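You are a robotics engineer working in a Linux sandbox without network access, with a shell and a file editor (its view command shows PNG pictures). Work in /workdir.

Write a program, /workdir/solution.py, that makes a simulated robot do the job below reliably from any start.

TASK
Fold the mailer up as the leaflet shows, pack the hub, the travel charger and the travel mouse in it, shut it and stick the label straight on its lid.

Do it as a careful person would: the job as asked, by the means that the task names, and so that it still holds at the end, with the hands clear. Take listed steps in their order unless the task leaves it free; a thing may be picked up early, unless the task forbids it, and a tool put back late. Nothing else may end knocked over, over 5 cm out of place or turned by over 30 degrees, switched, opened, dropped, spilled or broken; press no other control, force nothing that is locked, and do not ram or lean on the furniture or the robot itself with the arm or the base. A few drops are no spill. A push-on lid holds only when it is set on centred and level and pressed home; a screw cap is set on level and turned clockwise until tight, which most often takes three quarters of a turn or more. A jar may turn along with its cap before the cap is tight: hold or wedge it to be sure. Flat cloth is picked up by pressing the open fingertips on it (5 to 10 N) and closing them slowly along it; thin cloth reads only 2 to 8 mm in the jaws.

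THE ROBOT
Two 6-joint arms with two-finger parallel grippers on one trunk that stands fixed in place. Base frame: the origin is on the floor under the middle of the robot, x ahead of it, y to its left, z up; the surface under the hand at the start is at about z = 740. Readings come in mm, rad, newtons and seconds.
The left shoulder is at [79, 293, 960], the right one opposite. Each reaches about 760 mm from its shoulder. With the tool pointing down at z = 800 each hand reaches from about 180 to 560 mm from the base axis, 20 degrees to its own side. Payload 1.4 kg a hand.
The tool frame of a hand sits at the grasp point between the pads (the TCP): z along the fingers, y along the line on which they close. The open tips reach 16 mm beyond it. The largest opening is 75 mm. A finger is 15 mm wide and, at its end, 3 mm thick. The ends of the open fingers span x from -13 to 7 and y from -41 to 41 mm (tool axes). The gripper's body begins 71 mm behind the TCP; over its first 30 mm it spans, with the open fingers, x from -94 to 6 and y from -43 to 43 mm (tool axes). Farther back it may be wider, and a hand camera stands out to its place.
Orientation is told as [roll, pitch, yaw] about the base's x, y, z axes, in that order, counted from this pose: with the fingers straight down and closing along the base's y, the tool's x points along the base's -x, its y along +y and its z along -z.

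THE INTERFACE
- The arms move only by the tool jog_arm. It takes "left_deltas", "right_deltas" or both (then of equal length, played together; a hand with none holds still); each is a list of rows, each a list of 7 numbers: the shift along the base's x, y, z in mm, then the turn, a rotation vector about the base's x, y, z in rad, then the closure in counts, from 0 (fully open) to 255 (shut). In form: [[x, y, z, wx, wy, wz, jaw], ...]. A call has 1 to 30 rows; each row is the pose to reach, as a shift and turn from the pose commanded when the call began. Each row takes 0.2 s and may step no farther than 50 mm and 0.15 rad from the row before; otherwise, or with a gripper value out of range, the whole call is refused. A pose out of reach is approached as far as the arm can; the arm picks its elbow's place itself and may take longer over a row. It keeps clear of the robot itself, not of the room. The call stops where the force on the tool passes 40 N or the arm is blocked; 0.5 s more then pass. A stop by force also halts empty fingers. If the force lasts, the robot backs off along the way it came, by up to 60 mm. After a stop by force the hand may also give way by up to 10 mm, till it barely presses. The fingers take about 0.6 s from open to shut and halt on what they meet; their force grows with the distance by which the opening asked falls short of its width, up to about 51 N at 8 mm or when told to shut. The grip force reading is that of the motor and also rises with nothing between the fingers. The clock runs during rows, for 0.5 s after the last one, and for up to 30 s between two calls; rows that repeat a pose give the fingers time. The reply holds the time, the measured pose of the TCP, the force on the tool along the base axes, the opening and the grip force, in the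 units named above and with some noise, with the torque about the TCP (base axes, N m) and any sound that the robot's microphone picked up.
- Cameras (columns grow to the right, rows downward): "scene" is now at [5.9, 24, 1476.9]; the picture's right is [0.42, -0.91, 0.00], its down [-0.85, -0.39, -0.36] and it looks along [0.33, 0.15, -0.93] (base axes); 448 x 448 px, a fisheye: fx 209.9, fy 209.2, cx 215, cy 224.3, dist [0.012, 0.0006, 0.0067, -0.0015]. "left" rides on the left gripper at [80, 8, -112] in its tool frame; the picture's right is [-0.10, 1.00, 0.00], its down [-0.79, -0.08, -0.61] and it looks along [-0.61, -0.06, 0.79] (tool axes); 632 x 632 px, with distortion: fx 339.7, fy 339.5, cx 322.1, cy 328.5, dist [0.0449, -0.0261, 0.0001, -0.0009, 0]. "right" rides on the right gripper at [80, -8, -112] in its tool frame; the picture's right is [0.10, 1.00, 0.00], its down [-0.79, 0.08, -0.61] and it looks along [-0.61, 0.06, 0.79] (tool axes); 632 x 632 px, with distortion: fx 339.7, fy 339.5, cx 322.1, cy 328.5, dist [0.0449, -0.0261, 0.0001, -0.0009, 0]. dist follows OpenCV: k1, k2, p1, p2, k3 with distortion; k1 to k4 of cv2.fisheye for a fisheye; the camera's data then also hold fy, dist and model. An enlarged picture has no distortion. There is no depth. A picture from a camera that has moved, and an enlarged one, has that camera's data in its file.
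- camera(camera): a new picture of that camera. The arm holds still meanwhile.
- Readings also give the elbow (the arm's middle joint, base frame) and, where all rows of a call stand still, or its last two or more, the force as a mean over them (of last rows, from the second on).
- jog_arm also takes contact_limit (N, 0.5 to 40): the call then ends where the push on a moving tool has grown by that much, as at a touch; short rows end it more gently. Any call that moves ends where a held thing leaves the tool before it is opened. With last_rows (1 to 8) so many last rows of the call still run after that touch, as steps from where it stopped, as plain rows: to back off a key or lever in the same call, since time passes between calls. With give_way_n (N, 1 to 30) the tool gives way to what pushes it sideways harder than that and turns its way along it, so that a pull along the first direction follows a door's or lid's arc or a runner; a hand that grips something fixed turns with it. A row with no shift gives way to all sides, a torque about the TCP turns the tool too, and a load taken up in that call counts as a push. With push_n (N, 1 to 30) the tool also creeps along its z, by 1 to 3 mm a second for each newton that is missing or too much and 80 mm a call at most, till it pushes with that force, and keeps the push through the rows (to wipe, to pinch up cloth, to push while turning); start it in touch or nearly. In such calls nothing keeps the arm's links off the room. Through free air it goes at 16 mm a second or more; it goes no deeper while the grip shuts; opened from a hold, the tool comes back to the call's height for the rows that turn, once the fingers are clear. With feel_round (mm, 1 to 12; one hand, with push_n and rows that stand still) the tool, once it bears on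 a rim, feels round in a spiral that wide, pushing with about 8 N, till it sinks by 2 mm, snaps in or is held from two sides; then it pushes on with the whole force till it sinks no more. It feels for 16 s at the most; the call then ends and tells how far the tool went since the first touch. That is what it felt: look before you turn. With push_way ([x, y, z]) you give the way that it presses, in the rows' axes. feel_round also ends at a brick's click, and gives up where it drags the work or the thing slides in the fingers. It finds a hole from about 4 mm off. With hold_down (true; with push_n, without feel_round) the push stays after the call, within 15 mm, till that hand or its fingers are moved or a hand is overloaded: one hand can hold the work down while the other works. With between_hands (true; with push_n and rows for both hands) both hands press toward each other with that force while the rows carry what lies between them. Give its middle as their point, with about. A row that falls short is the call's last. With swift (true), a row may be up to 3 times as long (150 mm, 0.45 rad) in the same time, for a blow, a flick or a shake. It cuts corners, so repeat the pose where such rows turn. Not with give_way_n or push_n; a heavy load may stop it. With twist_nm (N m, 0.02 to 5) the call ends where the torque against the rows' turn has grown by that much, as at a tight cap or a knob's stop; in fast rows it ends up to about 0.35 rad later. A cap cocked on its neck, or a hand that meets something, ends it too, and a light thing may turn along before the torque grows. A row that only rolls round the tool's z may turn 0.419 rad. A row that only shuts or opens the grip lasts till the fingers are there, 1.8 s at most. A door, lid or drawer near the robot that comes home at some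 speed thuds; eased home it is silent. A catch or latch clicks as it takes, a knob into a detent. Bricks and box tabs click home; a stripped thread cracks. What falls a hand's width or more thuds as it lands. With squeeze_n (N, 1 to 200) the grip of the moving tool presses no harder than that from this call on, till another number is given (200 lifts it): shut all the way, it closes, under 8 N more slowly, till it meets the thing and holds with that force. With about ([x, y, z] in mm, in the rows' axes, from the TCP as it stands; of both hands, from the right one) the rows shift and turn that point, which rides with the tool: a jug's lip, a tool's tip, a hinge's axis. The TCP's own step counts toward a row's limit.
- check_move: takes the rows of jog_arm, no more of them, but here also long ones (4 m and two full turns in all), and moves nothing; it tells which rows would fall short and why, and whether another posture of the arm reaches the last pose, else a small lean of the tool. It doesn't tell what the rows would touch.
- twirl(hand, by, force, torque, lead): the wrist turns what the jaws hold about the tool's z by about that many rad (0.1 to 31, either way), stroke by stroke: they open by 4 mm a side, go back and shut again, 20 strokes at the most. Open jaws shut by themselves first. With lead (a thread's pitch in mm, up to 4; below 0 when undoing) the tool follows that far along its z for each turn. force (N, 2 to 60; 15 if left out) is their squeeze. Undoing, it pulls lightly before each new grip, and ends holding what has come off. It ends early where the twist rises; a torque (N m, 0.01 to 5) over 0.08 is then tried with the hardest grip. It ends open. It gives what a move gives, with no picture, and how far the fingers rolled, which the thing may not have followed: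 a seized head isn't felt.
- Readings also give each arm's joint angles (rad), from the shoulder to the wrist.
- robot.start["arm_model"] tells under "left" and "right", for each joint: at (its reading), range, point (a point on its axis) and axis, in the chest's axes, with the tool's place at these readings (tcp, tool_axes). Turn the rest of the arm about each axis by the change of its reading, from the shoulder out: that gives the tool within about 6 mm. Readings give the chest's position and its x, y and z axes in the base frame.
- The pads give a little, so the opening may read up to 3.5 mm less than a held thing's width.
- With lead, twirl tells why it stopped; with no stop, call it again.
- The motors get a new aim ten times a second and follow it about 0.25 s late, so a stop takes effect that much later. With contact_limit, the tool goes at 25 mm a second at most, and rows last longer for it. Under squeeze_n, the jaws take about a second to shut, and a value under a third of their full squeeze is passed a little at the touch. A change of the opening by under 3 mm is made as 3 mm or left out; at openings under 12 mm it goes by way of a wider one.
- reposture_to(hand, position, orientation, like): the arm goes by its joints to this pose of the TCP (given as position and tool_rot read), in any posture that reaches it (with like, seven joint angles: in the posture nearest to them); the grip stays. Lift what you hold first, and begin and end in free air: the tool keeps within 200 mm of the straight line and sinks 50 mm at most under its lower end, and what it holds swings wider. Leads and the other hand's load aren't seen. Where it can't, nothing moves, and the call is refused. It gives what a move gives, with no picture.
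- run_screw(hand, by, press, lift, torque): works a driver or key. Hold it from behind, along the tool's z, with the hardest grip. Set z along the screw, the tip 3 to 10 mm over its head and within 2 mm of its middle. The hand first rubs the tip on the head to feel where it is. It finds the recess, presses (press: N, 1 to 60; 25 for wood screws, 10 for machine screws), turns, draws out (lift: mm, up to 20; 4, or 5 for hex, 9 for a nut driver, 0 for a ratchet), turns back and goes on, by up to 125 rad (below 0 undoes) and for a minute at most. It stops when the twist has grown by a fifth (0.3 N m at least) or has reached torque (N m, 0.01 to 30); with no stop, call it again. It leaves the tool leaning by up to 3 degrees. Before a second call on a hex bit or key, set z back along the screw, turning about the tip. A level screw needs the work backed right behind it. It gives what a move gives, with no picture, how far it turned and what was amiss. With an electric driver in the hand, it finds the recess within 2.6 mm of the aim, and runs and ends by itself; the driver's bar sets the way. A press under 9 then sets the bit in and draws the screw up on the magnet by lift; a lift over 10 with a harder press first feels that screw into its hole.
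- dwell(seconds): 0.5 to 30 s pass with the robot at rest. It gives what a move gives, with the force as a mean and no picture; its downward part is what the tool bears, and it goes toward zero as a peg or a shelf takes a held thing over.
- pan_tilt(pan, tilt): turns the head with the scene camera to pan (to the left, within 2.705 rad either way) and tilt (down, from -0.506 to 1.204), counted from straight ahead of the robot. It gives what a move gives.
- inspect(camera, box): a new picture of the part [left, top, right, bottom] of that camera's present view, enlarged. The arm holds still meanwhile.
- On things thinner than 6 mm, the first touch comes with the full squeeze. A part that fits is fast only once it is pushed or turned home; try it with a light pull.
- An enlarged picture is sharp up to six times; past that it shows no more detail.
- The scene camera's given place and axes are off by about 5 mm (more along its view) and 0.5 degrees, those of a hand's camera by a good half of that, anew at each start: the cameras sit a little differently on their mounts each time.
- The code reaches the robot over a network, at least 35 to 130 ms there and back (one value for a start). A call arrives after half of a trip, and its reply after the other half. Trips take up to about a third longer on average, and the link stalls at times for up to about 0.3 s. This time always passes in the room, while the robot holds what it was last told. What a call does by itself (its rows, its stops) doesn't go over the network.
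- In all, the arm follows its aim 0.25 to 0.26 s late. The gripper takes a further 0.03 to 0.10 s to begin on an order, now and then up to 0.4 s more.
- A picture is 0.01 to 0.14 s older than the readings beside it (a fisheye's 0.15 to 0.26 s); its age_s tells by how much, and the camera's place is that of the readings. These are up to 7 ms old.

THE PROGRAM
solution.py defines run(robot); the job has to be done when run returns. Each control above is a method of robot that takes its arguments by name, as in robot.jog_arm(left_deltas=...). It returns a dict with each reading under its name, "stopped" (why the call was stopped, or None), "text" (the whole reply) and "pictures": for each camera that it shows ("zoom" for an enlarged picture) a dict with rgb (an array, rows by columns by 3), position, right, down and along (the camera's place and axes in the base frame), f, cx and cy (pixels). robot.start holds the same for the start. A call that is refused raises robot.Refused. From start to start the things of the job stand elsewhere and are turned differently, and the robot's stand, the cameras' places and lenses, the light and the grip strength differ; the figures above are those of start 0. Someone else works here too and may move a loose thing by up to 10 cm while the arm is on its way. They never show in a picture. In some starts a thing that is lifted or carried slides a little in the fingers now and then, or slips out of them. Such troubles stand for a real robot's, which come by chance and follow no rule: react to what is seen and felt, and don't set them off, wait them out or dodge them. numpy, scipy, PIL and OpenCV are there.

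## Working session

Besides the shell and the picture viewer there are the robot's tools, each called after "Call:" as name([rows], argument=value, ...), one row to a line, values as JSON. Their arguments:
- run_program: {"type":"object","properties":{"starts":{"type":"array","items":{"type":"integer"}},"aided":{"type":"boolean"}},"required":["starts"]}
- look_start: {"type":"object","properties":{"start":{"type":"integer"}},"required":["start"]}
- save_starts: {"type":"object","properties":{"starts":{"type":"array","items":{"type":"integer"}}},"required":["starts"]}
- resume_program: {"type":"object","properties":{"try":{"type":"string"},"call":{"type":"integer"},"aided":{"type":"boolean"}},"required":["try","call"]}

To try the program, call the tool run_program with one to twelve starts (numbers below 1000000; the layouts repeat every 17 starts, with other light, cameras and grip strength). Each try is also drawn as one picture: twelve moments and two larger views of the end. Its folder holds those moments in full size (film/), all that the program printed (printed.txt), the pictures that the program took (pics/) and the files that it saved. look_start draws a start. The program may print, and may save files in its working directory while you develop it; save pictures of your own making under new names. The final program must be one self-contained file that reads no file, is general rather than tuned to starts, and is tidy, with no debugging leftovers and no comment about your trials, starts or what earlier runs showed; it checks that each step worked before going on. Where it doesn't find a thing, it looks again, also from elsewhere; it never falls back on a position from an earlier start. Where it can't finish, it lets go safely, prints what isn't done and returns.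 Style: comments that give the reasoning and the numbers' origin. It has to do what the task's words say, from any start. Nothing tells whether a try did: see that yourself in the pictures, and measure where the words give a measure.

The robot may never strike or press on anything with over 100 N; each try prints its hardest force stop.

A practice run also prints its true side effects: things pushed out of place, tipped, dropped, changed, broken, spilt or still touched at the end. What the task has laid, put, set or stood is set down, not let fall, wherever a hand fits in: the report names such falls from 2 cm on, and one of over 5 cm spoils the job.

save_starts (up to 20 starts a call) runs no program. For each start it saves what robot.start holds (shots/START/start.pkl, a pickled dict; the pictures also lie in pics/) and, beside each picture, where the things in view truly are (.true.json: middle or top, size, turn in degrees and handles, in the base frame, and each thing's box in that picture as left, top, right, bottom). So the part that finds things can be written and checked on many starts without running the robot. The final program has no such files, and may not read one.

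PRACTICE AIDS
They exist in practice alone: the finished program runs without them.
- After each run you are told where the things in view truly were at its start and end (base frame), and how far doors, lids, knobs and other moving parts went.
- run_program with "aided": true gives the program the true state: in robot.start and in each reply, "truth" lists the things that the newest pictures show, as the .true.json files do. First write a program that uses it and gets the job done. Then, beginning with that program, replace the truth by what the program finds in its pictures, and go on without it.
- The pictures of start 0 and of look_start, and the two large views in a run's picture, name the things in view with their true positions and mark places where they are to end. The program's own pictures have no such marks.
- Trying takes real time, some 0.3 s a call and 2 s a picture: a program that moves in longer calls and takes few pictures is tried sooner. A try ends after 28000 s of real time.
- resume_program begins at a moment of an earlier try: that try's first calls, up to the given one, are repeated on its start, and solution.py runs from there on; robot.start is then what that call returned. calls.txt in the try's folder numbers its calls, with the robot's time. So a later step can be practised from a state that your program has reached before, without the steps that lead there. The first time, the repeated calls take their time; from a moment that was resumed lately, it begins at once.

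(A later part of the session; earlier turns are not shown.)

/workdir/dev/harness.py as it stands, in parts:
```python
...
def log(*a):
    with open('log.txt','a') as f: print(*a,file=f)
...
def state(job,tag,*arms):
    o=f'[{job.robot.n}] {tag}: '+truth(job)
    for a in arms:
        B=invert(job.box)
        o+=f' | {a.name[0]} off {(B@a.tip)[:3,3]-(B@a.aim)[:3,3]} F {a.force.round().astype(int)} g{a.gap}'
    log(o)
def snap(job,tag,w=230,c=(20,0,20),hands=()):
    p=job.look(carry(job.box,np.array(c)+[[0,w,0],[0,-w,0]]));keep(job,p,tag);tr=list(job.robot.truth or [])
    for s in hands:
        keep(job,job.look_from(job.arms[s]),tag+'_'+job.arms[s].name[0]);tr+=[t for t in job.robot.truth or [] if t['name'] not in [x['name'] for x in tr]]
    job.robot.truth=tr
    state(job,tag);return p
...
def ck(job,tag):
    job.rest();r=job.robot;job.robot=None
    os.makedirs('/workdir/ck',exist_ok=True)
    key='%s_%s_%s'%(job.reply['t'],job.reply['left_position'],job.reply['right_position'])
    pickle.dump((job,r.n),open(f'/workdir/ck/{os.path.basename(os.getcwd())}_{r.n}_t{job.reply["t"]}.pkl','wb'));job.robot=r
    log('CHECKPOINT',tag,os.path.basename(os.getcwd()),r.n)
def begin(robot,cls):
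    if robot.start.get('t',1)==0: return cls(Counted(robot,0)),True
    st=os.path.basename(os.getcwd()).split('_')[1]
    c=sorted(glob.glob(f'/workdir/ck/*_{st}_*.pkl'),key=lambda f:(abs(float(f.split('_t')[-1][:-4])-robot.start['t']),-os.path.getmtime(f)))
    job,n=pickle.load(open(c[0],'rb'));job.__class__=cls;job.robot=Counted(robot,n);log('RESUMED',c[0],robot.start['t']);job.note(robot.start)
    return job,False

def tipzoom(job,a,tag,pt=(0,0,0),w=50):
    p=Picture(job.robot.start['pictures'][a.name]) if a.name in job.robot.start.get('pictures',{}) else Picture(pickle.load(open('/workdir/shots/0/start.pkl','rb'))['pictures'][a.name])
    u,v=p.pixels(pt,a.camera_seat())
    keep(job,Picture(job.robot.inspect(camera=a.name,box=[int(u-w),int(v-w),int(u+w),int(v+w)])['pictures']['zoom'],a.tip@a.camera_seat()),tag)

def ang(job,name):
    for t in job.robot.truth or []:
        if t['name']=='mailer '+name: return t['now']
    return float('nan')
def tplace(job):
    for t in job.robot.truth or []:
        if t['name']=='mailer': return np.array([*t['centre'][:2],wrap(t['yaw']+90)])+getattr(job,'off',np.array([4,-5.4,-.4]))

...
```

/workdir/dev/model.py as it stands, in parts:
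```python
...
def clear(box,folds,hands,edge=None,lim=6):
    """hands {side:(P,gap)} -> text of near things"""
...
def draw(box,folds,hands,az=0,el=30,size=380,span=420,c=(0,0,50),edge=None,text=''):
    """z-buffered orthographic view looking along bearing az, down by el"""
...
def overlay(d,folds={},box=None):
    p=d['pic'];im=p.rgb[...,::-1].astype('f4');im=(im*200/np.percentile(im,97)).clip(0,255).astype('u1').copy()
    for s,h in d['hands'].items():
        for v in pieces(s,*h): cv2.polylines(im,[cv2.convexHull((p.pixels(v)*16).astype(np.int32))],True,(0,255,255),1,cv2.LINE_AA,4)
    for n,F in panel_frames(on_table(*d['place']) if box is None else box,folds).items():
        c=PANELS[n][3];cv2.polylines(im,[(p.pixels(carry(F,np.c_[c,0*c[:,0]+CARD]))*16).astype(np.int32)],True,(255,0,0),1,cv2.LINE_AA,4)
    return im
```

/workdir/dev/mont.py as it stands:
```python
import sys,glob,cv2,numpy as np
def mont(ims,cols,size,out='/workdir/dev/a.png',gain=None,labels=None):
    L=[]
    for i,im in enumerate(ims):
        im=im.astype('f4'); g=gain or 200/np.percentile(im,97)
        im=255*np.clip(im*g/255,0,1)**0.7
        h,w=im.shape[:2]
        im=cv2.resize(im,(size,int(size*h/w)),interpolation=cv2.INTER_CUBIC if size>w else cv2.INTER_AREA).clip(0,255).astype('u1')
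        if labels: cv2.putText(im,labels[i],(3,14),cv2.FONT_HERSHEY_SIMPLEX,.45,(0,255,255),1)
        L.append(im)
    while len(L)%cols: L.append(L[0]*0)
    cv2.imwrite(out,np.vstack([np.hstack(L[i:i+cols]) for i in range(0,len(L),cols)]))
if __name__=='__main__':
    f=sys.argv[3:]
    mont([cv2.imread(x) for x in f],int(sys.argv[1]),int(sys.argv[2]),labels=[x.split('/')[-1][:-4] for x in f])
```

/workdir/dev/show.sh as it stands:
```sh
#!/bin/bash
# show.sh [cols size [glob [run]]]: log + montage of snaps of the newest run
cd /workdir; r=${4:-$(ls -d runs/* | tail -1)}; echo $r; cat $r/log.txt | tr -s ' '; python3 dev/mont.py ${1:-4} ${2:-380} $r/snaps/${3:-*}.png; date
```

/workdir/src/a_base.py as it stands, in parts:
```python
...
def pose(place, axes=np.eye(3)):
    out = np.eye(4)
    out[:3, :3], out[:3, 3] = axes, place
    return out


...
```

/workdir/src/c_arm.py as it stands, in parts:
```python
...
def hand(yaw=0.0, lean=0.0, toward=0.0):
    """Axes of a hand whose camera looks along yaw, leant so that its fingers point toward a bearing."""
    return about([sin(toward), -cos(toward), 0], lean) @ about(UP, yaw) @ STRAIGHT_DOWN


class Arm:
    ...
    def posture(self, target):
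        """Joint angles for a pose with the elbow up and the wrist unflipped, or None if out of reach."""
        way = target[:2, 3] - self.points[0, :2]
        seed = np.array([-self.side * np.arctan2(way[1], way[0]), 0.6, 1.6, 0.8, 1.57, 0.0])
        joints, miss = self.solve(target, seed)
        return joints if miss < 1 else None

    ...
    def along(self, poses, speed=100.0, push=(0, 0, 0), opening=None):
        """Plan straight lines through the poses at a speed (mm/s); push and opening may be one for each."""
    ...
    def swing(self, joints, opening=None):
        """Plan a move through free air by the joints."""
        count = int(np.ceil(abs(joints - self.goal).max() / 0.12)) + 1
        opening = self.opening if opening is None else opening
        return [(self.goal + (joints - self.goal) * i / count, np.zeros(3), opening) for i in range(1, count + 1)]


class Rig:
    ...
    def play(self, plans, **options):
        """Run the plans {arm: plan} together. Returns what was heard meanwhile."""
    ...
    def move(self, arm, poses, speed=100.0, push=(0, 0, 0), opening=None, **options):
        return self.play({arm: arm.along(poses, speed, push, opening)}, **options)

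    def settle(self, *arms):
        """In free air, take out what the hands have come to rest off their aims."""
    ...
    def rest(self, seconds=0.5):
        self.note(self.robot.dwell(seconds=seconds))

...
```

Call:
resume_program(try="018_start1", call=86, aided=true)

```text
start 1: the program ran to its end; ended at 284 s after 30 calls; force stops 0; side effects: kit box is still touched; picture: runs/021_start1/film.png
truly, at the start (base frame, mm): mailer middle [419.0, 37.0, 741.0], turned -91.0 degrees; hub middle [558.0, 265.0, 748.0], turned -106.0 degrees; mailer inside top [423.0, 37.0, 743.0], turned -91.0 degrees; travel charger middle [346.0, -248.0, 751.0], turned -26.0 degrees; travel mouse middle [473.0, 427.0, 752.0], turned -119.0 degrees; label middle [657.0, -173.0, 815.0], turned -52.0 degrees; mailer right front ear middle [333.0, -86.0, 741.0], turned to -0.0 degrees (shut 90.0, open 0.0); mailer right wall top middle [416.0, -127.0, 741.0], turned to 0.0 degrees (shut 90.0, open 0.0); mailer right outer wall middle [417.0, -95.0, 741.0], turned to -0.0 degrees (shut 90.0, open 0.0); mailer right inner wall middle [416.0, -158.0, 741.0], turned to 0.0 degrees (shut 90.0, open 0.0); mailer left front ear middle [337.0, 163.0, 741.0], turned to -0.0 degrees (shut 90.0, open 0.0); mailer front wall middle [334.0, 39.0, 741.0], turned to 0.0 degrees (shut 90.0, open 0.0); mailer left outer wall middle [421.0, 169.0, 741.0], turned to -0.0 degrees (shut 90.0, open 0.0); mailer left wall top middle [421.0, 201.0, 741.0], turned to 0.0 degrees (shut 90.0, open 0.0); mailer left inner wall middle [421.0, 232.0, 741.0], turned to 0.0 degrees (shut 90.0, open 0.0); mailer right back ear middle [500.0, -89.0, 741.0], turned to 0.0 degrees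 (shut 90.0, open 0.0)
truly, at the end (base frame, mm): mailer middle [273.0, 56.0, 741.0], turned -91.0 degrees; hub middle [558.0, 265.0, 748.0], turned -106.0 degrees; mailer inside top [277.0, 56.0, 743.0], turned -91.0 degrees; travel charger middle [346.0, -248.0, 751.0], turned -26.0 degrees; travel mouse middle [473.0, 427.0, 752.0], turned -119.0 degrees; label middle [657.0, -173.0, 815.0], turned -52.0 degrees; mailer right inner wall middle [270.0, -138.0, 757.0], turned to 0.6 degrees (shut 90.0, open 0.0); mailer right wall top middle [270.0, -107.0, 751.0], turned to 0.4 degrees (shut 90.0, open 0.0); mailer back wall middle [358.0, 55.0, 741.0], turned to 0.0 degrees (shut 90.0, open 0.0); mailer left back ear middle [358.0, 180.0, 742.0], turned to 1.3 degrees (shut 90.0, open 0.0); mailer left outer wall middle [275.0, 188.0, 742.0], turned to 0.8 degrees (shut 90.0, open 0.0); mailer right outer wall middle [271.0, -75.0, 746.0], turned to 9.1 degrees (shut 90.0, open 0.0); mailer left wall top middle [275.0, 220.0, 742.0], turned to 0.9 degrees (shut 90.0, open 0.0); mailer right back ear middle [355.0, -70.0, 742.0], turned to 0.1 degrees (shut 90.0, open 0.0); mailer front wall middle [188.0, 57.0, 742.0], turned to 0.0 degrees (shut 90.0, open 0.0); mailer lid middle [441.0, 54.0, 741.0], turned to -0.0 degrees (shut 90.0, open 0.0)
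truly, parts that move: mailer right front ear turns from 90 (shut) to 0 (open) degrees: -0 at the start, -0 to 0.1 on the way, 0.1 at the end; mailer right wall top turns from 90 (shut) to 0 (open) degrees: 0 at the start, 0 to 8.7 on the way, 0.4 at the end; mailer right outer wall turns from 90 (shut) to 0 (open) degrees: -0 at the start, -0 to 33.2 on the way, 9.1 at the end; mailer right inner wall turns from 90 (shut) to 0 (open) degrees: 0 at the start, 0 to 7.8 on the way, 0.6 at the end; mailer left front ear turns from 90 (shut) to 0 (open) degrees: -0 at the start, -0 to 0.1 on the way, 0 at the end; mailer front wall turns from 90 (shut) to 0 (open) degrees: 0 at the start, 0 to 0.1 on the way, 0 at the end; mailer left outer wall turns from 90 (shut) to 0 (open) degrees: -0 at the start, -0 to 1.9 on the way, 0.8 at the end; mailer left wall top turns from 90 (shut) to 0 (open) degrees: 0 at the start, 0 to 0.9 on the way, 0.9 at the end
```

```bash
cd /workdir && dev/show.sh 3 500
```

```text
runs/021_start1
RESUMED /workdir/ck/018_start1_86_t146.1.pkl 146.1
[87] s: box 272,49,741 h-1 Ri=8 Ro=17 Rt=9
[90] 42: box 273,56,741 h-1 LBe=1 Ri=3 Ro=33 Rt=5 | r off [-1.7 -3.4 -3.9] F [ 0 -2 -2] g74.9
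[91] rel: box 273,56,741 h-1 LBe=1 Lw=1 Ri=1 Ro=12 Rt=1 | r off [-0.3 1.2 0.6] F [-1 1 2] g74.9
[93] to 70: box 273,56,741 h-1 LBe=1 Ro=9 | r off [-1.2 -1.3 0. ] F [ 1 0 -1] g0.0
[94] rel: box 273,56,741 h-1 LBe=1 Ro=9 | r off [1.1 0.4 1.8] F [-1 0 2] g0.0
[95] 4s 9.1: box 273,56,741 h-1 LBe=1 Ro=9
[96] to 95: box 273,56,741 h-1 LBe=1 Ro=9 | r off [-1.8 0.8 0.8] F [ 2 0 -2] g0.0
[97] rel: box 273,56,741 h-1 LBe=1 Ro=9 | r off [0.3 1.8 1.9] F [-1 1 1] g0.0
[98] 4s 9.1: box 273,56,741 h-1 LBe=1 Ro=9
[99] to 95: box 273,56,741 h-1 LBe=1 Ro=9 | r off [-1.3 -0.1 0.6] F [ 0 -1 0] g0.0
[100] rel: box 273,56,741 h-1 LBe=1 Ro=9 | r off [0.1 0.4 1.5] F [-1 2 1] g0.0
[101] 4s 9.1: box 273,56,741 h-1 LBe=1 Ro=9
[102] to 95: box 273,56,741 h-1 LBe=1 Ro=9 | r off [-0.5 -0.2 0.3] F [-2 0 0] g0.0
[103] held: box 273,56,741 h-1 LBe=1 Ro=9 | r off [-0.3 0.1 0.4] F [-1 0 1] g0.0
[104] rel: box 273,56,741 h-1 LBe=1 Ro=9 | r off [-0.1 1.8 0.8] F [-1 1 2] g0.0
[105] 4s 9.1: box 273,56,741 h-1 LBe=1 Ro=9
[106] to 120: box 273,56,741 h-1 LBe=1 Ro=9 | r off [-0.8 0.3 1.4] F [-1 -1 2] g0.0
[107] s: box 273,56,741 h-1 LBe=1 Ro=9
[108] rel: box 273,56,741 h-1 LBe=1 Ro=9 | r off [1. 1.6 0.3] F [-1 0 1] g0.0
[109] 4s 9.1: box 273,56,741 h-1 LBe=1 Ro=9
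[110] to 145: box 273,56,741 h-1 LBe=1 Ro=9 | r off [-1.7 -1.4 1.8] F [0 0 2] g0.0
[111] rel: box 273,56,741 h-1 LBe=1 Ro=9 | r off [0.2 1.6 1.2] F [-2 1 1] g0.0
[112] 4s 9.1: box 273,56,741 h-1 LBe=1 Ro=9
[113] 30s 9.1: box 273,56,741 h-1 LBe=1 Ro=9
[114] 30s 9.1: box 273,56,741 h-1 LBe=1 Ro=9
[115] e: box 273,56,741 h-1 LBe=1 Ro=9
CHECKPOINT outer up 021_start1 116
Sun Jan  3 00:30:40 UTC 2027
```

```bash
cd /workdir && cat > solution.py <<'EOF'
import sys;sys.path.insert(0,'/workdir/dev')
from harness import *
@safe
def run(robot):
    j,fresh=begin(robot,Bench);L,R=j.arms[LEFT],j.arms[RIGHT]
    def at(p,ax,pt=(0,0,0),box=None): return (j.box if box is None else box)@pose(np.array(p,float)-ax@np.array(pt,float),ax)
    snap(j,'s',c=(0,-80,0),w=180);j.place=tplace(j)
    H=at([35,55,CARD],hand(-20,30,-100))
    j.move(L,[L.tip,pose([0,0,20])@L.tip,pose([0,0,10])@H]);j.move(L,[H,H],30,[(0,0,0),(0,0,-12)])
    pt=(0,-37.5,0);ax=hand(10,55,100)
    def P(a,r=45): return at([15,-(103.2+r*cos(a)+1.4*sin(a)),1.4+r*sin(a)-1.4*cos(a)],ax,pt)
    j.move(R,[P(25,70),P(55,60)],40,opening=75);state(j,'55',R)
    j.move(R,[at([15,-235,30],ax,pt)],80);state(j,'rel',R)
    op=0;pt=(0,3,0);ax=hand(10,60,100);j.place=tplace(j)
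    j.move(R,[at([15,-235,20],ax,pt)],80,opening=0)
    for top,wait in [(70,0),(95,0),(95,0),(95,10),(120,0),(145,0)]:
        j.move(R,[P(a) for a in np.r_[25,np.arange(top,30,-15)[::-1]]],80);state(j,f'to {top}',R)
        if wait: j.rest(wait);state(j,'held',R)
        if top in(120,):snap(j,'s',c=(0,-80,0),w=180)
        j.move(R,[at([15,-190,20],ax,pt)],80);state(j,'rel',R);j.rest(2);state(j,f'2s {ang(j,"right outer wall")}')
    j.rest(30);state(j,f'30s {ang(j,"right outer wall")}')
    snap(j,'e',c=(0,-80,0),w=180)
    ck(j,'outer up')
EOF
```

```text
(no output)
```

Call:
resume_program(try="018_start1", call=86, aided=true)

```text
start 1: the program ran to its end; ended at 241 s after 29 calls; force stops 0; side effects: kit box is still touched; picture: runs/022_start1/film.png
truly, at the start (base frame, mm): mailer middle [419.0, 37.0, 741.0], turned -91.0 degrees; hub middle [558.0, 265.0, 748.0], turned -106.0 degrees; mailer inside top [423.0, 37.0, 743.0], turned -91.0 degrees; travel charger middle [346.0, -248.0, 751.0], turned -26.0 degrees; travel mouse middle [473.0, 427.0, 752.0], turned -119.0 degrees; label middle [657.0, -173.0, 815.0], turned -52.0 degrees; mailer right front ear middle [333.0, -86.0, 741.0], turned to -0.0 degrees (shut 90.0, open 0.0); mailer right wall top middle [416.0, -127.0, 741.0], turned to 0.0 degrees (shut 90.0, open 0.0); mailer right outer wall middle [417.0, -95.0, 741.0], turned to -0.0 degrees (shut 90.0, open 0.0); mailer right inner wall middle [416.0, -158.0, 741.0], turned to 0.0 degrees (shut 90.0, open 0.0); mailer left front ear middle [337.0, 163.0, 741.0], turned to -0.0 degrees (shut 90.0, open 0.0); mailer front wall middle [334.0, 39.0, 741.0], turned to 0.0 degrees (shut 90.0, open 0.0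); mailer left outer wall middle [421.0, 169.0, 741.0], turned to -0.0 degrees (shut 90.0, open 0.0); mailer left wall top middle [421.0, 201.0, 741.0], turned to 0.0 degrees (shut 90.0, open 0.0); mailer left inner wall middle [421.0, 232.0, 741.0], turned to 0.0 degrees (shut 90.0, open 0.0); mailer right back ear middle [500.0, -89.0, 741.0], turned to 0.0 degrees (shut 90.0, open 0.0)
truly, at the end (base frame, mm): mailer middle [273.0, 56.0, 741.0], turned -91.0 degrees; hub middle [558.0, 265.0, 748.0], turned -106.0 degrees; mailer inside top [277.0, 56.0, 743.0], turned -91.0 degrees; travel charger middle [346.0, -248.0, 751.0], turned -26.0 degrees; travel mouse middle [473.0, 427.0, 752.0], turned -119.0 degrees; label middle [657.0, -173.0, 815.0], turned -52.0 degrees; mailer back wall middle [358.0, 55.0, 742.0], turned to 0.0 degrees (shut 90.0, open 0.0); mailer left back ear middle [358.0, 179.0, 742.0], turned to 1.3 degrees (shut 90.0, open 0.0); mailer left outer wall middle [275.0, 188.0, 742.0], turned to 0.8 degrees (shut 90.0, open 0.0); mailer right wall top middle [271.0, -69.0, 798.0], turned to 1.1 degrees (shut 90.0, open 0.0); mailer right outer wall middle [271.0, -58.0, 768.0], turned to 69.2 degrees (shut 90.0, open 0.0); mailer right inner wall middle [271.0, -79.0, 828.0], turned to 1.1 degrees (shut 90.0, open 0.0); mailer right back ear middle [355.0, -70.0, 742.0], turned to 0.1 degrees (shut 90.0, open 0.0); mailer left wall top middle [275.0, 220.0, 742.0], turned to 0.9 degrees (shut 90.0, open 0.0); mailer right front ear middle [187.0, -68.0, 741.0], turned to 0.1 degrees (shut 90.0, open 0.0); mailer front wall middle [188.0, 57.0, 741.0], turned to -0.2 degrees (shut 90.0, open 0.0)
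truly, parts that move: mailer right front ear turns from 90 (shut) to 0 (open) degrees: -0 at the start, -0 to 0.1 on the way, 0.1 at the end; mailer right wall top turns from 90 (shut) to 0 (open) degrees: 0 at the start, 0 to 8.7 on the way, 1.1 at the end; mailer right outer wall turns from 90 (shut) to 0 (open) degrees: -0 at the start, -0 to 140.1 on the way, 69.2 at the end; mailer right inner wall turns from 90 (shut) to 0 (open) degrees: 0 at the start, 0 to 7.8 on the way, 1.1 at the end; mailer left front ear turns from 90 (shut) to 0 (open) degrees: -0 at the start, -0 to 0.1 on the way, 0.1 at the end; mailer front wall turns from 90 (shut) to 0 (open) degrees: 0 at the start, -0.2 to 0.1 on the way, -0.2 at the end; mailer left outer wall turns from 90 (shut) to 0 (open) degrees: -0 at the start, -0 to 2 on the way, 0.8 at the end; mailer left wall top turns from 90 (shut) to 0 (open) degrees: 0 at the start, 0 to 0.9 on the way, 0.9 at the end
```

```bash
cd /workdir && dev/show.sh 3 500
```

```text
runs/022_start1
RESUMED /workdir/ck/018_start1_86_t146.1.pkl 146.1
[87] s: box 272,49,741 h-1 Ri=8 Ro=17 Rt=9
[90] 55: box 273,56,741 h-1 LBe=1 Ri=2 Ro=46 Rt=3 | r off [-1.6 -3.3 -3.2] F [ 2 -2 -2] g74.9
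[91] rel: box 273,56,741 h-1 LBe=1 Lw=1 Ri=1 Ro=19 Rt=1 | r off [0.6 1.6 0.6] F [-2 1 2] g74.6
[93] to 70: box 273,56,741 h-1 LBe=1 Ri=1 Ro=64 Rt=1 | r off [ 0.2 -2.6 -4. ] F [ 2 -2 -2] g0.0
[94] rel: box 273,56,741 h-1 LBe=1 Ri=1 Ro=28 Rt=1 | r off [-1.4 -0.7 1. ] F [-1 0 0] g0.0
[95] 2s 27.9: box 273,56,741 h-1 LBe=1 Ri=1 Ro=28 Rt=1
[96] to 95: box 273,56,741 h-1 LBe=1 Ri=1 Ro=92 Rt=1 | r off [-0.1 -1.1 -1.7] F [-2 -3 1] g0.0
[97] rel: box 273,56,741 h-1 LBe=1 Ri=1 Ro=43 Rt=1 | r off [0.1 0.8 0.9] F [-1 1 2] g0.0
[98] 2s 42.7: box 273,56,741 h-1 LBe=1 Ri=1 Ro=43 Rt=1
[99] to 95: box 273,56,741 h-1 LBe=1 Ri=1 Ro=92 Rt=1 | r off [-1. -1.3 -1.8] F [ 0 -3 -1] g0.0
[100] rel: box 273,56,741 h-1 LBe=1 Ri=1 Ro=44 Rt=1 | r off [-0.5 0.4 0.4] F [-1 1 1] g0.0
[101] 2s 44.4: box 273,56,741 h-1 LBe=1 Ri=1 Ro=44 Rt=1
[102] to 95: box 273,56,741 h-1 LBe=1 Ri=1 Ro=90 Rt=1 | r off [-0.7 -2.3 -1.5] F [-1 -2 0] g0.0
[103] held: box 273,56,741 h-1 LBe=1 Ri=1 Ro=90 Rt=1 | r off [-0.7 -2.3 -1.5] F [ 0 -2 1] g0.0
[104] rel: box 273,56,741 h-1 LBe=1 Ri=1 Ro=50 Rt=1 | r off [0.2 0.9 2.2] F [-2 1 1] g0.0
[105] 2s 50.2: box 273,56,741 h-1 LBe=1 Ri=1 Ro=50 Rt=1
[106] to 120: box 273,56,741 h-1 LBe=1 Ri=1 Ro=116 Rt=1 | r off [-0.9 -0.7 1.6] F [-2 -2 2] g0.0
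[107] s: box 273,56,741 h-1 LBe=1 Ri=1 Ro=116 Rt=1
[108] rel: box 273,56,741 h-1 LBe=1 Ri=1 Ro=56 Rt=1 | r off [-0.4 -0. 0.8] F [ 0 0 -1] g0.0
[109] 2s 55.5: box 273,56,741 h-1 LBe=1 Ri=1 Ro=56 Rt=1
[110] to 145: box 273,56,741 h-1 LBe=1 Ri=1 Ro=140 Rt=1 | r off [-0.9 -0.7 2.6] F [-2 -6 5] g0.0
[111] rel: box 273,56,741 h-1 LBe=1 Ri=1 Ro=69 Rt=1 | r off [-2.2 0.7 -0. ] F [-1 0 1] g0.0
[112] 2s 69.2: box 273,56,741 h-1 LBe=1 Ri=1 Ro=69 Rt=1
[113] 30s 69.2: box 273,56,741 h-1 LBe=1 Ri=1 Ro=69 Rt=1
[114] e: box 273,56,741 h-1 LBe=1 Ri=1 Ro=69 Rt=1
CHECKPOINT outer up 022_start1 115
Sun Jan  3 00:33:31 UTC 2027
```

```bash
cd /workdir
cat > solution.py <<'EOF'
import sys;sys.path.insert(0,'/workdir/dev')
from harness import *
@safe
def run(robot):
    j,fresh=begin(robot,Bench);L,R=j.arms[LEFT],j.arms[RIGHT]
    def at(p,ax,pt=(0,0,0),box=None): return (j.box if box is None else box)@pose(np.array(p,float)-ax@np.array(pt,float),ax)
    snap(j,'s',c=(0,-80,0),w=180);j.place=tplace(j)
    def P(a,r=45): return at([15,-(103.2+r*cos(a)+1.4*sin(a)),1.4+r*sin(a)-1.4*cos(a)],ax,pt)
    op=0;pt=(0,3,0);ax=hand(10,40,100)
    for top,wait in [(145,10),(145,20),(145,30),(145,60),(165,0),(180,0)]:
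        if top>150: ax=hand(10,25,100);pt=(0,0,0)
        j.move(R,[P(a) for a in np.r_[np.arange(top,50,-15)[::-1]]],80);state(j,f'to {top}',R)
        t=time.time()
        while wait: j.rest(min(30,wait));wait-=min(30,wait)
        log('real',time.time()-t)
        j.move(R,[P(100),P(50)],80);state(j,f'rel {ang(j,"right outer wall")}')
EOF
```

```text
(no output)
```

Call:
resume_program(try="022_start1", call=115, aided=true)

```text
start 1: the program ran to its end; ended at 387 s after 18 calls; force stops 1, the hardest at 48 N; side effects: kit box is still touched; kit box right side is still touched; picture: runs/023_start1/film.png
truly, at the start (base frame, mm): mailer middle [419.0, 37.0, 741.0], turned -91.0 degrees; hub middle [558.0, 265.0, 748.0], turned -106.0 degrees; mailer inside top [423.0, 37.0, 743.0], turned -91.0 degrees; travel charger middle [346.0, -248.0, 751.0], turned -26.0 degrees; travel mouse middle [473.0, 427.0, 752.0], turned -119.0 degrees; label middle [657.0, -173.0, 815.0], turned -52.0 degrees; mailer right front ear middle [333.0, -86.0, 741.0], turned to -0.0 degrees (shut 90.0, open 0.0); mailer right wall top middle [416.0, -127.0, 741.0], turned to 0.0 degrees (shut 90.0, open 0.0); mailer right outer wall middle [417.0, -95.0, 741.0], turned to -0.0 degrees (shut 90.0, open 0.0); mailer right inner wall middle [416.0, -158.0, 741.0], turned to 0.0 degrees (shut 90.0, open 0.0); mailer left front ear middle [337.0, 163.0, 741.0], turned to -0.0 degrees (shut 90.0, open 0.0); mailer front wall middle [334.0, 39.0, 741.0], turned to 0.0 degrees (shut 90.0, open 0.0); mailer left outer wall middle [421.0, 169.0, 741.0], turned to -0.0 degrees (shut 90.0, open 0.0); mailer left wall top middle [421.0, 201.0, 741.0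], turned to 0.0 degrees (shut 90.0, open 0.0); mailer left inner wall middle [421.0, 232.0, 741.0], turned to 0.0 degrees (shut 90.0, open 0.0); mailer right back ear middle [500.0, -89.0, 741.0], turned to 0.0 degrees (shut 90.0, open 0.0)
truly, at the end (base frame, mm): mailer middle [272.0, 56.0, 742.0], turned -91.0 degrees; mailer inside top [275.0, 56.0, 744.0], turned -91.0 degrees; travel charger middle [346.0, -248.0, 751.0], turned -26.0 degrees; travel mouse middle [473.0, 427.0, 752.0], turned -119.0 degrees; label middle [657.0, -173.0, 815.0], turned -52.0 degrees; mailer right wall top middle [269.0, 2.0, 778.0], turned to 1.0 degrees (shut 90.0, open 0.0); mailer right outer wall middle [269.0, -24.0, 759.0], turned to 143.9 degrees (shut 90.0, open 0.0); mailer right inner wall middle [269.0, 28.0, 795.0], turned to 1.1 degrees (shut 90.0, open 0.0); mailer back wall middle [357.0, 55.0, 743.0], turned to -3.8 degrees (shut 90.0, open 0.0); mailer left back ear middle [358.0, 179.0, 743.0], turned to 1.2 degrees (shut 90.0, open 0.0); mailer left outer wall middle [274.0, 188.0, 743.0], turned to 0.8 degrees (shut 90.0, open 0.0); mailer right back ear middle [353.0, -70.0, 743.0], turned to 0.1 degrees (shut 90.0, open 0.0); mailer left wall top middle [275.0, 220.0, 743.0], turned to 0.9 degrees (shut 90.0, open 0.0); mailer right front ear middle [186.0, -67.0, 737.0], turned to 0.1 degrees (shut 90.0, open 0.0); mailer front wall middle [187.0, 58.0, 736.0], turned to -6.6 degrees (shut 90.0, open 0.0); mailer lid middle [440.0, 53.0, 742.0], turned to 2.2 degrees (shut 90.0, open 0.0)
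truly, parts that move: mailer right front ear turns from 90 (shut) to 0 (open) degrees: -0 at the start, -0 to 0.1 on the way, 0.1 at the end; mailer right wall top turns from 90 (shut) to 0 (open) degrees: 0 at the start, 0 to 8.7 on the way, 1 at the end; mailer right outer wall turns from 90 (shut) to 0 (open) degrees: -0 at the start, -0 to 145.6 on the way, 143.9 at the end; mailer right inner wall turns from 90 (shut) to 0 (open) degrees: 0 at the start, 0 to 7.8 on the way, 1.1 at the end; mailer left front ear turns from 90 (shut) to 0 (open) degrees: -0 at the start, -0 to 0.1 on the way, 0.1 at the end; mailer front wall turns from 90 (shut) to 0 (open) degrees: 0 at the start, -7.4 to 0.1 on the way, -6.6 at the end; mailer left outer wall turns from 90 (shut) to 0 (open) degrees: -0 at the start, -0 to 2 on the way, 0.8 at the end; mailer left wall top turns from 90 (shut) to 0 (open) degrees: 0 at the start, 0 to 0.9 on the way, 0.9 at the end
```

```bash
cd /workdir && dev/show.sh 3 500
```

```text
runs/023_start1
RESUMED /workdir/ck/022_start1_115_t240.6.pkl 240.6
[116] s: box 273,56,741 h-1 LBe=1 Ri=1 Ro=69 Rt=1
[117] to 145: box 273,56,741 h-1 LBe=1 Ri=1 Ro=139 Rt=1 | r off [-2. -1.7 1.6] F [-1 -2 2] g0.0
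real 10.831034660339355
[119] rel 81.7: box 273,56,741 h-1 LBe=1 Ri=1 Ro=82 Rt=1
[120] to 145: box 273,56,741 h-1 LBe=1 Ri=1 Ro=139 Rt=1 | r off [-1.8 -1.6 2. ] F [-1 -4 4] g0.0
real 22.857996702194214
[122] rel 81.8: box 273,56,741 h-1 LBe=1 Ri=1 Ro=82 Rt=1
[123] to 145: box 273,56,741 h-1 LBe=1 Ri=1 Ro=139 Rt=1 | r off [-2.2 -2.1 1.3] F [-2 -4 4] g0.0
real 35.55755162239075
[125] rel 82.5: box 273,56,741 h-1 LBe=1 Ri=1 Ro=82 Rt=1
[126] to 145: box 273,56,741 h-1 LBe=1 Ri=1 Ro=139 Rt=1 | r off [-1.1 -1.3 2.4] F [-2 -3 2] g0.0
real 74.60703992843628
[129] rel 82.5: box 273,56,741 h-1 LBe=1 Ri=1 Ro=82 Rt=1
[130] to 165: box 273,56,741 h-1 F=-6 LBe=1 Ri=1 Ro=143 Rt=1 | r off [-2.9 -6.8 9.8] F [ 3 -14 30] g0.0
real 7.152557373046875e-07
[131] rel 83.3: box 273,56,741 h-1 F=-1 LBe=1 Ri=1 Ro=83 Rt=1
 # 132 stops so far: 1, the hardest at 48 N
 # 132 stopped in row 9 (right hand): the force on the tool passed its limit at 48 N (the readings are from after the stop); the commanded pose is now the measured one
 # 133 stops so far: 1, the hardest at 48 N
EXC Stuck('a move ended early: stopped in row 9 (right hand): the force on the tool passed its limit at 48 N (the readings are from after the stop); the commanded pose is now the measured one') [('sol', 12), ('c_a', 209), ('c_a', 205)]
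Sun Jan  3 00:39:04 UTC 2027
```

```bash
cd /workdir
cat > solution.py <<'EOF'
import sys;sys.path.insert(0,'/workdir/dev')
from harness import *
@safe
def run(robot):
    j,fresh=begin(robot,Bench);L,R=j.arms[LEFT],j.arms[RIGHT]
    L.trim=np.zeros(3);R.trim=np.zeros(3)
    snap(j,'s',w=300)
    def at(p,ax,pt=(0,0,0)): return j.box@pose(np.array(p,float)-ax@np.array(pt,float),ax)
    hl=hand(0,25,-80);H=at([0,20,CARD],hl)
    ax=hand(0,10,90);op=20;pt=(0,-op/2,0);X=-3;E=-222.2
    j.play({L:L.swing(L.posture(pose([0,0,80])@H),0),R:R.swing(R.posture(at([X,E-5,80],ax,pt)),op)})
    j.play({L:L.along([pose([0,0,10])@H])});j.settle(L)
    j.play({L:L.along([H,H],30,[(0,0,0),(0,0,-14)])});state(j,'hold',L)
    A=lambda:[ang(j,"right "+k) for k in('outer wall','wall top','inner wall')]
    for lean,d in [(0,3),(0,7),(8,3),(8,7),(16,3),(16,7),(25,7),(-5,7)]:
        ax=hand(0,lean,90);z0=max(0,3*sin(lean))
        j.move(R,[at([X,E-3,8],ax,pt)]);j.settle(R)
        j.move(R,[at([X,E-3,z0-.5],ax,pt)],15);state(j,f'{lean} {d} down',R)
        j.move(R,[at([X,E+d,z0-.5],ax,pt)],10);state(j,f'butt {A()}',R);tipzoom(j,R,'butt',pt,25)
        j.move(R,[at([X,E+d,z0+5],ax,pt)],10);state(j,f'up5 {A()}',R)
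        j.move(R,[at([X,E+d+2,z0+15],ax,pt)],20);state(j,f'up15 {A()}',R)
        j.move(R,[at([X,E-12,15],ax,pt)]);state(j,f'off {A()}')
        if sum(A())>3:break
EOF
```

```text
(no output)
```

Call:
resume_program(try="008_start1", call=44, aided=true)

```text
start 1: the program ran to its end; ended at 148 s after 71 calls; force stops 0; side effects: kit box is still touched; picture: runs/024_start1/film.png
truly, at the start (base frame, mm): mailer middle [419.0, 37.0, 741.0], turned -91.0 degrees; hub middle [558.0, 265.0, 748.0], turned -106.0 degrees; mailer inside top [423.0, 37.0, 743.0], turned -91.0 degrees; travel charger middle [346.0, -248.0, 751.0], turned -26.0 degrees; travel mouse middle [473.0, 427.0, 752.0], turned -119.0 degrees; label middle [657.0, -173.0, 815.0], turned -52.0 degrees; mailer right front ear middle [333.0, -86.0, 741.0], turned to -0.0 degrees (shut 90.0, open 0.0); mailer right wall top middle [416.0, -127.0, 741.0], turned to 0.0 degrees (shut 90.0, open 0.0); mailer right outer wall middle [417.0, -95.0, 741.0], turned to -0.0 degrees (shut 90.0, open 0.0); mailer right inner wall middle [416.0, -158.0, 741.0], turned to 0.0 degrees (shut 90.0, open 0.0); mailer left front ear middle [337.0, 163.0, 741.0], turned to -0.0 degrees (shut 90.0, open 0.0); mailer front wall middle [334.0, 39.0, 741.0], turned to 0.0 degrees (shut 90.0, open 0.0); mailer left outer wall middle [421.0, 169.0, 741.0], turned to -0.0 degrees (shut 90.0, open 0.0); mailer left wall top middle [421.0, 201.0, 741.0], turned to 0.0 degrees (shut 90.0, open 0.0); mailer left inner wall middle [421.0, 232.0, 741.0], turned to 0.0 degrees (shut 90.0, open 0.0); mailer right back ear middle [500.0, -89.0, 741.0], turned to 0.0 degrees (shut 90.0, open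 0.0)
truly, at the end (base frame, mm): mailer middle [419.0, 37.0, 741.0], turned -91.0 degrees; hub middle [558.0, 265.0, 748.0], turned -106.0 degrees; mailer inside top [423.0, 37.0, 743.0], turned -91.0 degrees; travel charger middle [346.0, -248.0, 751.0], turned -26.0 degrees; travel mouse middle [473.0, 427.0, 752.0], turned -119.0 degrees; label middle [657.0, -173.0, 815.0], turned -52.0 degrees; mailer right inner wall middle [416.0, -158.0, 742.0], turned to 0.0 degrees (shut 90.0, open 0.0); mailer right wall top middle [416.0, -127.0, 742.0], turned to -0.0 degrees (shut 90.0, open 0.0); mailer front wall middle [334.0, 38.0, 741.0], turned to 0.0 degrees (shut 90.0, open 0.0); mailer back wall middle [504.0, 36.0, 741.0], turned to 0.0 degrees (shut 90.0, open 0.0); mailer right outer wall middle [417.0, -95.0, 742.0], turned to 0.0 degrees (shut 90.0, open 0.0); mailer left outer wall middle [420.0, 169.0, 741.0], turned to 0.0 degrees (shut 90.0, open 0.0); mailer left front ear middle [337.0, 163.0, 741.0], turned to 0.0 degrees (shut 90.0, open 0.0); mailer right front ear middle [333.0, -86.0, 742.0], turned to 0.0 degrees (shut 90.0, open 0.0); mailer left back ear middle [504.0, 161.0, 741.0], turned to 0.0 degrees (shut 90.0, open 0.0); mailer right back ear middle [500.0, -89.0, 741.0], turned to 0.0 degrees (shut 90.0, open 0.0)
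truly, parts that move: mailer right front ear turns from 90 (shut) to 0 (open) degrees: -0 at the start, -0 to -0 on the way, 0 at the end; mailer right wall top turns from 90 (shut) to 0 (open) degrees: 0 at the start, 0 to 2.8 on the way, -0 at the end; mailer right outer wall turns from 90 (shut) to 0 (open) degrees: -0 at the start, -0 to 4.8 on the way, 0 at the end; mailer right inner wall turns from 90 (shut) to 0 (open) degrees: 0 at the start, 0 to 2.3 on the way, 0 at the end; mailer left front ear turns from 90 (shut) to 0 (open) degrees: -0 at the start, -0 to -0 on the way, 0 at the end; mailer front wall turns from 90 (shut) to 0 (open) degrees: 0 at the start, 0 to 0 on the way, 0 at the end; mailer left outer wall turns from 90 (shut) to 0 (open) degrees: -0 at the start, -0 to -0 on the way, 0 at the end; mailer left wall top turns from 90 (shut) to 0 (open) degrees: 0 at the start, 0 to 0 on the way, -0 at the end
```

```bash
cd /workdir && dev/show.sh 4 380 '*butt'
```

```text
runs/024_start1
RESUMED /workdir/ck/008_start1_44_t72.7.pkl 72.7
[45] s: box 419,37,741 h-1
[49] hold: box 419,37,741 h-1 | l off [-1.5 1.9 -3.4] F [ 2 2 18] g0.0
[52] 0 3 down: box 419,37,741 h-1 | r off [1.1 0.8 1.4] F [-2 -2 4] g19.8
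[53] butt [-0.0, 0.0, 0.0]: box 419,37,741 h-1 | r off [ 0.8 -4.1 1.5] F [-1 -2 6] g19.5
[55] up5 [-0.0, -0.0, 0.0]: box 419,37,741 h-1 | r off [ 0.3 -2.8 -3. ] F [0 0 0] g19.8
[56] up15 [-0.0, -0.0, 0.0]: box 419,37,741 h-1 | r off [-0.5 -2.8 -4.2] F [ 1 0 -1] g19.8
[57] off [0.0, -0.0, 0.0]: box 419,37,741 h-1
[61] 0 7 down: box 419,37,741 h-1 | r off [-0.1 0.4 1.7] F [1 0 4] g19.8
[62] butt [0.0, -0.0, 0.0]: box 419,37,741 h-1 | r off [-0.9 -0.9 1.9] F [-3 -1 2] g19.8
[64] up5 [0.0, -0.0, 0.0]: box 419,37,741 h-1 | r off [-0.7 -1. -2.4] F [ 1 1 -2] g19.8
[65] up15 [0.0, -0.0, 0.0]: box 419,37,741 h-1 | r off [-0.6 -0.3 -3.3] F [ 1 0 -1] g19.8
[66] off [0.0, -0.0, 0.0]: box 419,37,741 h-1
[69] 8 3 down: box 419,37,741 h-1 | r off [1.3 0.9 2.1] F [0 1 0] g19.8
[70] butt [0.0, -0.0, 0.0]: box 419,37,741 h-1 | r off [ 1. -1.3 1.5] F [-2 -2 2] g19.8
[72] up5 [0.0, -0.0, 0.0]: box 419,37,741 h-1 | r off [ 1.7 -1.2 -1.7] F [ 2 0 -1] g19.8
[73] up15 [0.0, -0.0, 0.0]: box 419,37,741 h-1 | r off [ 0.8 -1.3 -1.4] F [ 0 -1 -1] g19.8
[74] off [0.0, -0.0, 0.0]: box 419,37,741 h-1
[77] 8 7 down: box 419,37,741 h-1 | r off [ 0.7 -0.2 -0.1] F [-2 -1 2] g19.8
[78] butt [0.0, -0.0, 0.0]: box 419,37,741 h-1 | r off [ 0.6 -5.2 -0.4] F [-2 -3 3] g20.0
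[80] up5 [1.0, -0.0, 0.0]: box 419,37,741 h-1 Ro=1 | r off [ 0.8 -5.4 -3.2] F [ 0 -1 -2] g20.0
[81] up15 [3.5, 2.1, 1.8]: box 419,37,741 h-1 Ri=2 Ro=4 Rt=2 | r off [ 0.6 -6.3 -4.2] F [ 2 -3 0] g20.0
[82] off [0.3, 1.1, 1.2]: box 419,37,741 h-1 Ri=1 Rt=1
[86] 16 3 down: box 419,37,741 h-1 Ri=1 Rt=1 | r off [-0.7 -1.2 -0.5] F [-3 1 1] g19.8
[87] butt [0.3, 1.1, 1.2]: box 419,37,741 h-1 Ri=1 Rt=1 | r off [-0.4 -3.5 -0.9] F [-1 0 1] g19.8
[89] up5 [0.7, 1.1, 1.2]: box 419,37,741 h-1 Ri=1 Rt=1 | r off [-0.1 -2.4 -2.9] F [ 0 0 -1] g19.8
[90] up15 [0.5, 1.1, 1.2]: box 419,37,741 h-1 Ri=1 Rt=1 | r off [ 0.3 -3.1 -2.7] F [-1 -1 -1] g19.8
[91] off [0.5, 1.1, 1.2]: box 419,37,741 h-1 Ri=1 Rt=1
[94] 16 7 down: box 419,37,741 h-1 Ri=1 Rt=1 | r off [0.5 0.4 0.7] F [ 0 -1 2] g19.8
[95] butt [0.4, 1.1, 1.2]: box 419,37,741 h-1 Ri=1 Rt=1 | r off [-1.4 -4.5 -1.1] F [-1 -4 2] g20.0
[97] up5 [1.2, 1.1, 1.2]: box 419,37,741 h-1 Ri=1 Ro=1 Rt=1 | r off [-0.9 -4.9 -4.7] F [ 0 -3 -1] g20.0
[98] up15 [4.8, 2.8, 2.3]: box 419,37,741 h-1 Ri=2 Ro=5 Rt=3 | r off [-1. -5.8 -4.4] F [ 1 -2 -1] g20.0
[99] off [0.0, 1.0, 1.1]: box 419,37,741 h-1 Ri=1 Rt=1
[103] 25 7 down: box 419,37,741 h-1 Ri=1 Rt=1 | r off [ 0.2 -0.2 1.1] F [-1 0 0] g19.8
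[104] butt [-0.0, 0.6, 0.7]: box 419,37,741 h-1 | r off [ 0.5 -5.4 -1.2] F [-1 -4 3] g20.0
[106] up5 [0.9, 0.6, 0.7]: box 419,37,741 h-1 | r off [ 0.6 -5.6 -4.3] F [ 0 -2 -1] g20.0
[107] up15 [4.2, 2.2, 1.8]: box 419,37,741 h-1 Ri=2 Ro=4 Rt=2 | r off [ 0.6 -6.8 -4.8] F [ 1 -2 -3] g20.0
[108] off [0.1, 1.1, 1.2]: box 419,37,741 h-1 Ri=1 Rt=1
[110] -5 7 down: box 419,37,741 h-1 | r off [-0.1 -0.1 3. ] F [-2 -1 7] g19.8
[111] butt [-0.0, -0.0, 0.0]: box 419,37,741 h-1 | r off [-0.3 -8.5 3.6] F [-1 -3 6] g19.5
[113] up5 [0.0, -0.0, 0.0]: box 419,37,741 h-1 | r off [-1.1 -4.4 -1.3] F [ 0 -1 0] g19.8
[114] up15 [0.0, -0.0, 0.0]: box 419,37,741 h-1 | r off [ 0.4 -2.4 -2.6] F [ 0 1 -2] g19.8
[115] off [0.0, -0.0, 0.0]: box 419,37,741 h-1
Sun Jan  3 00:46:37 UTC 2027
```

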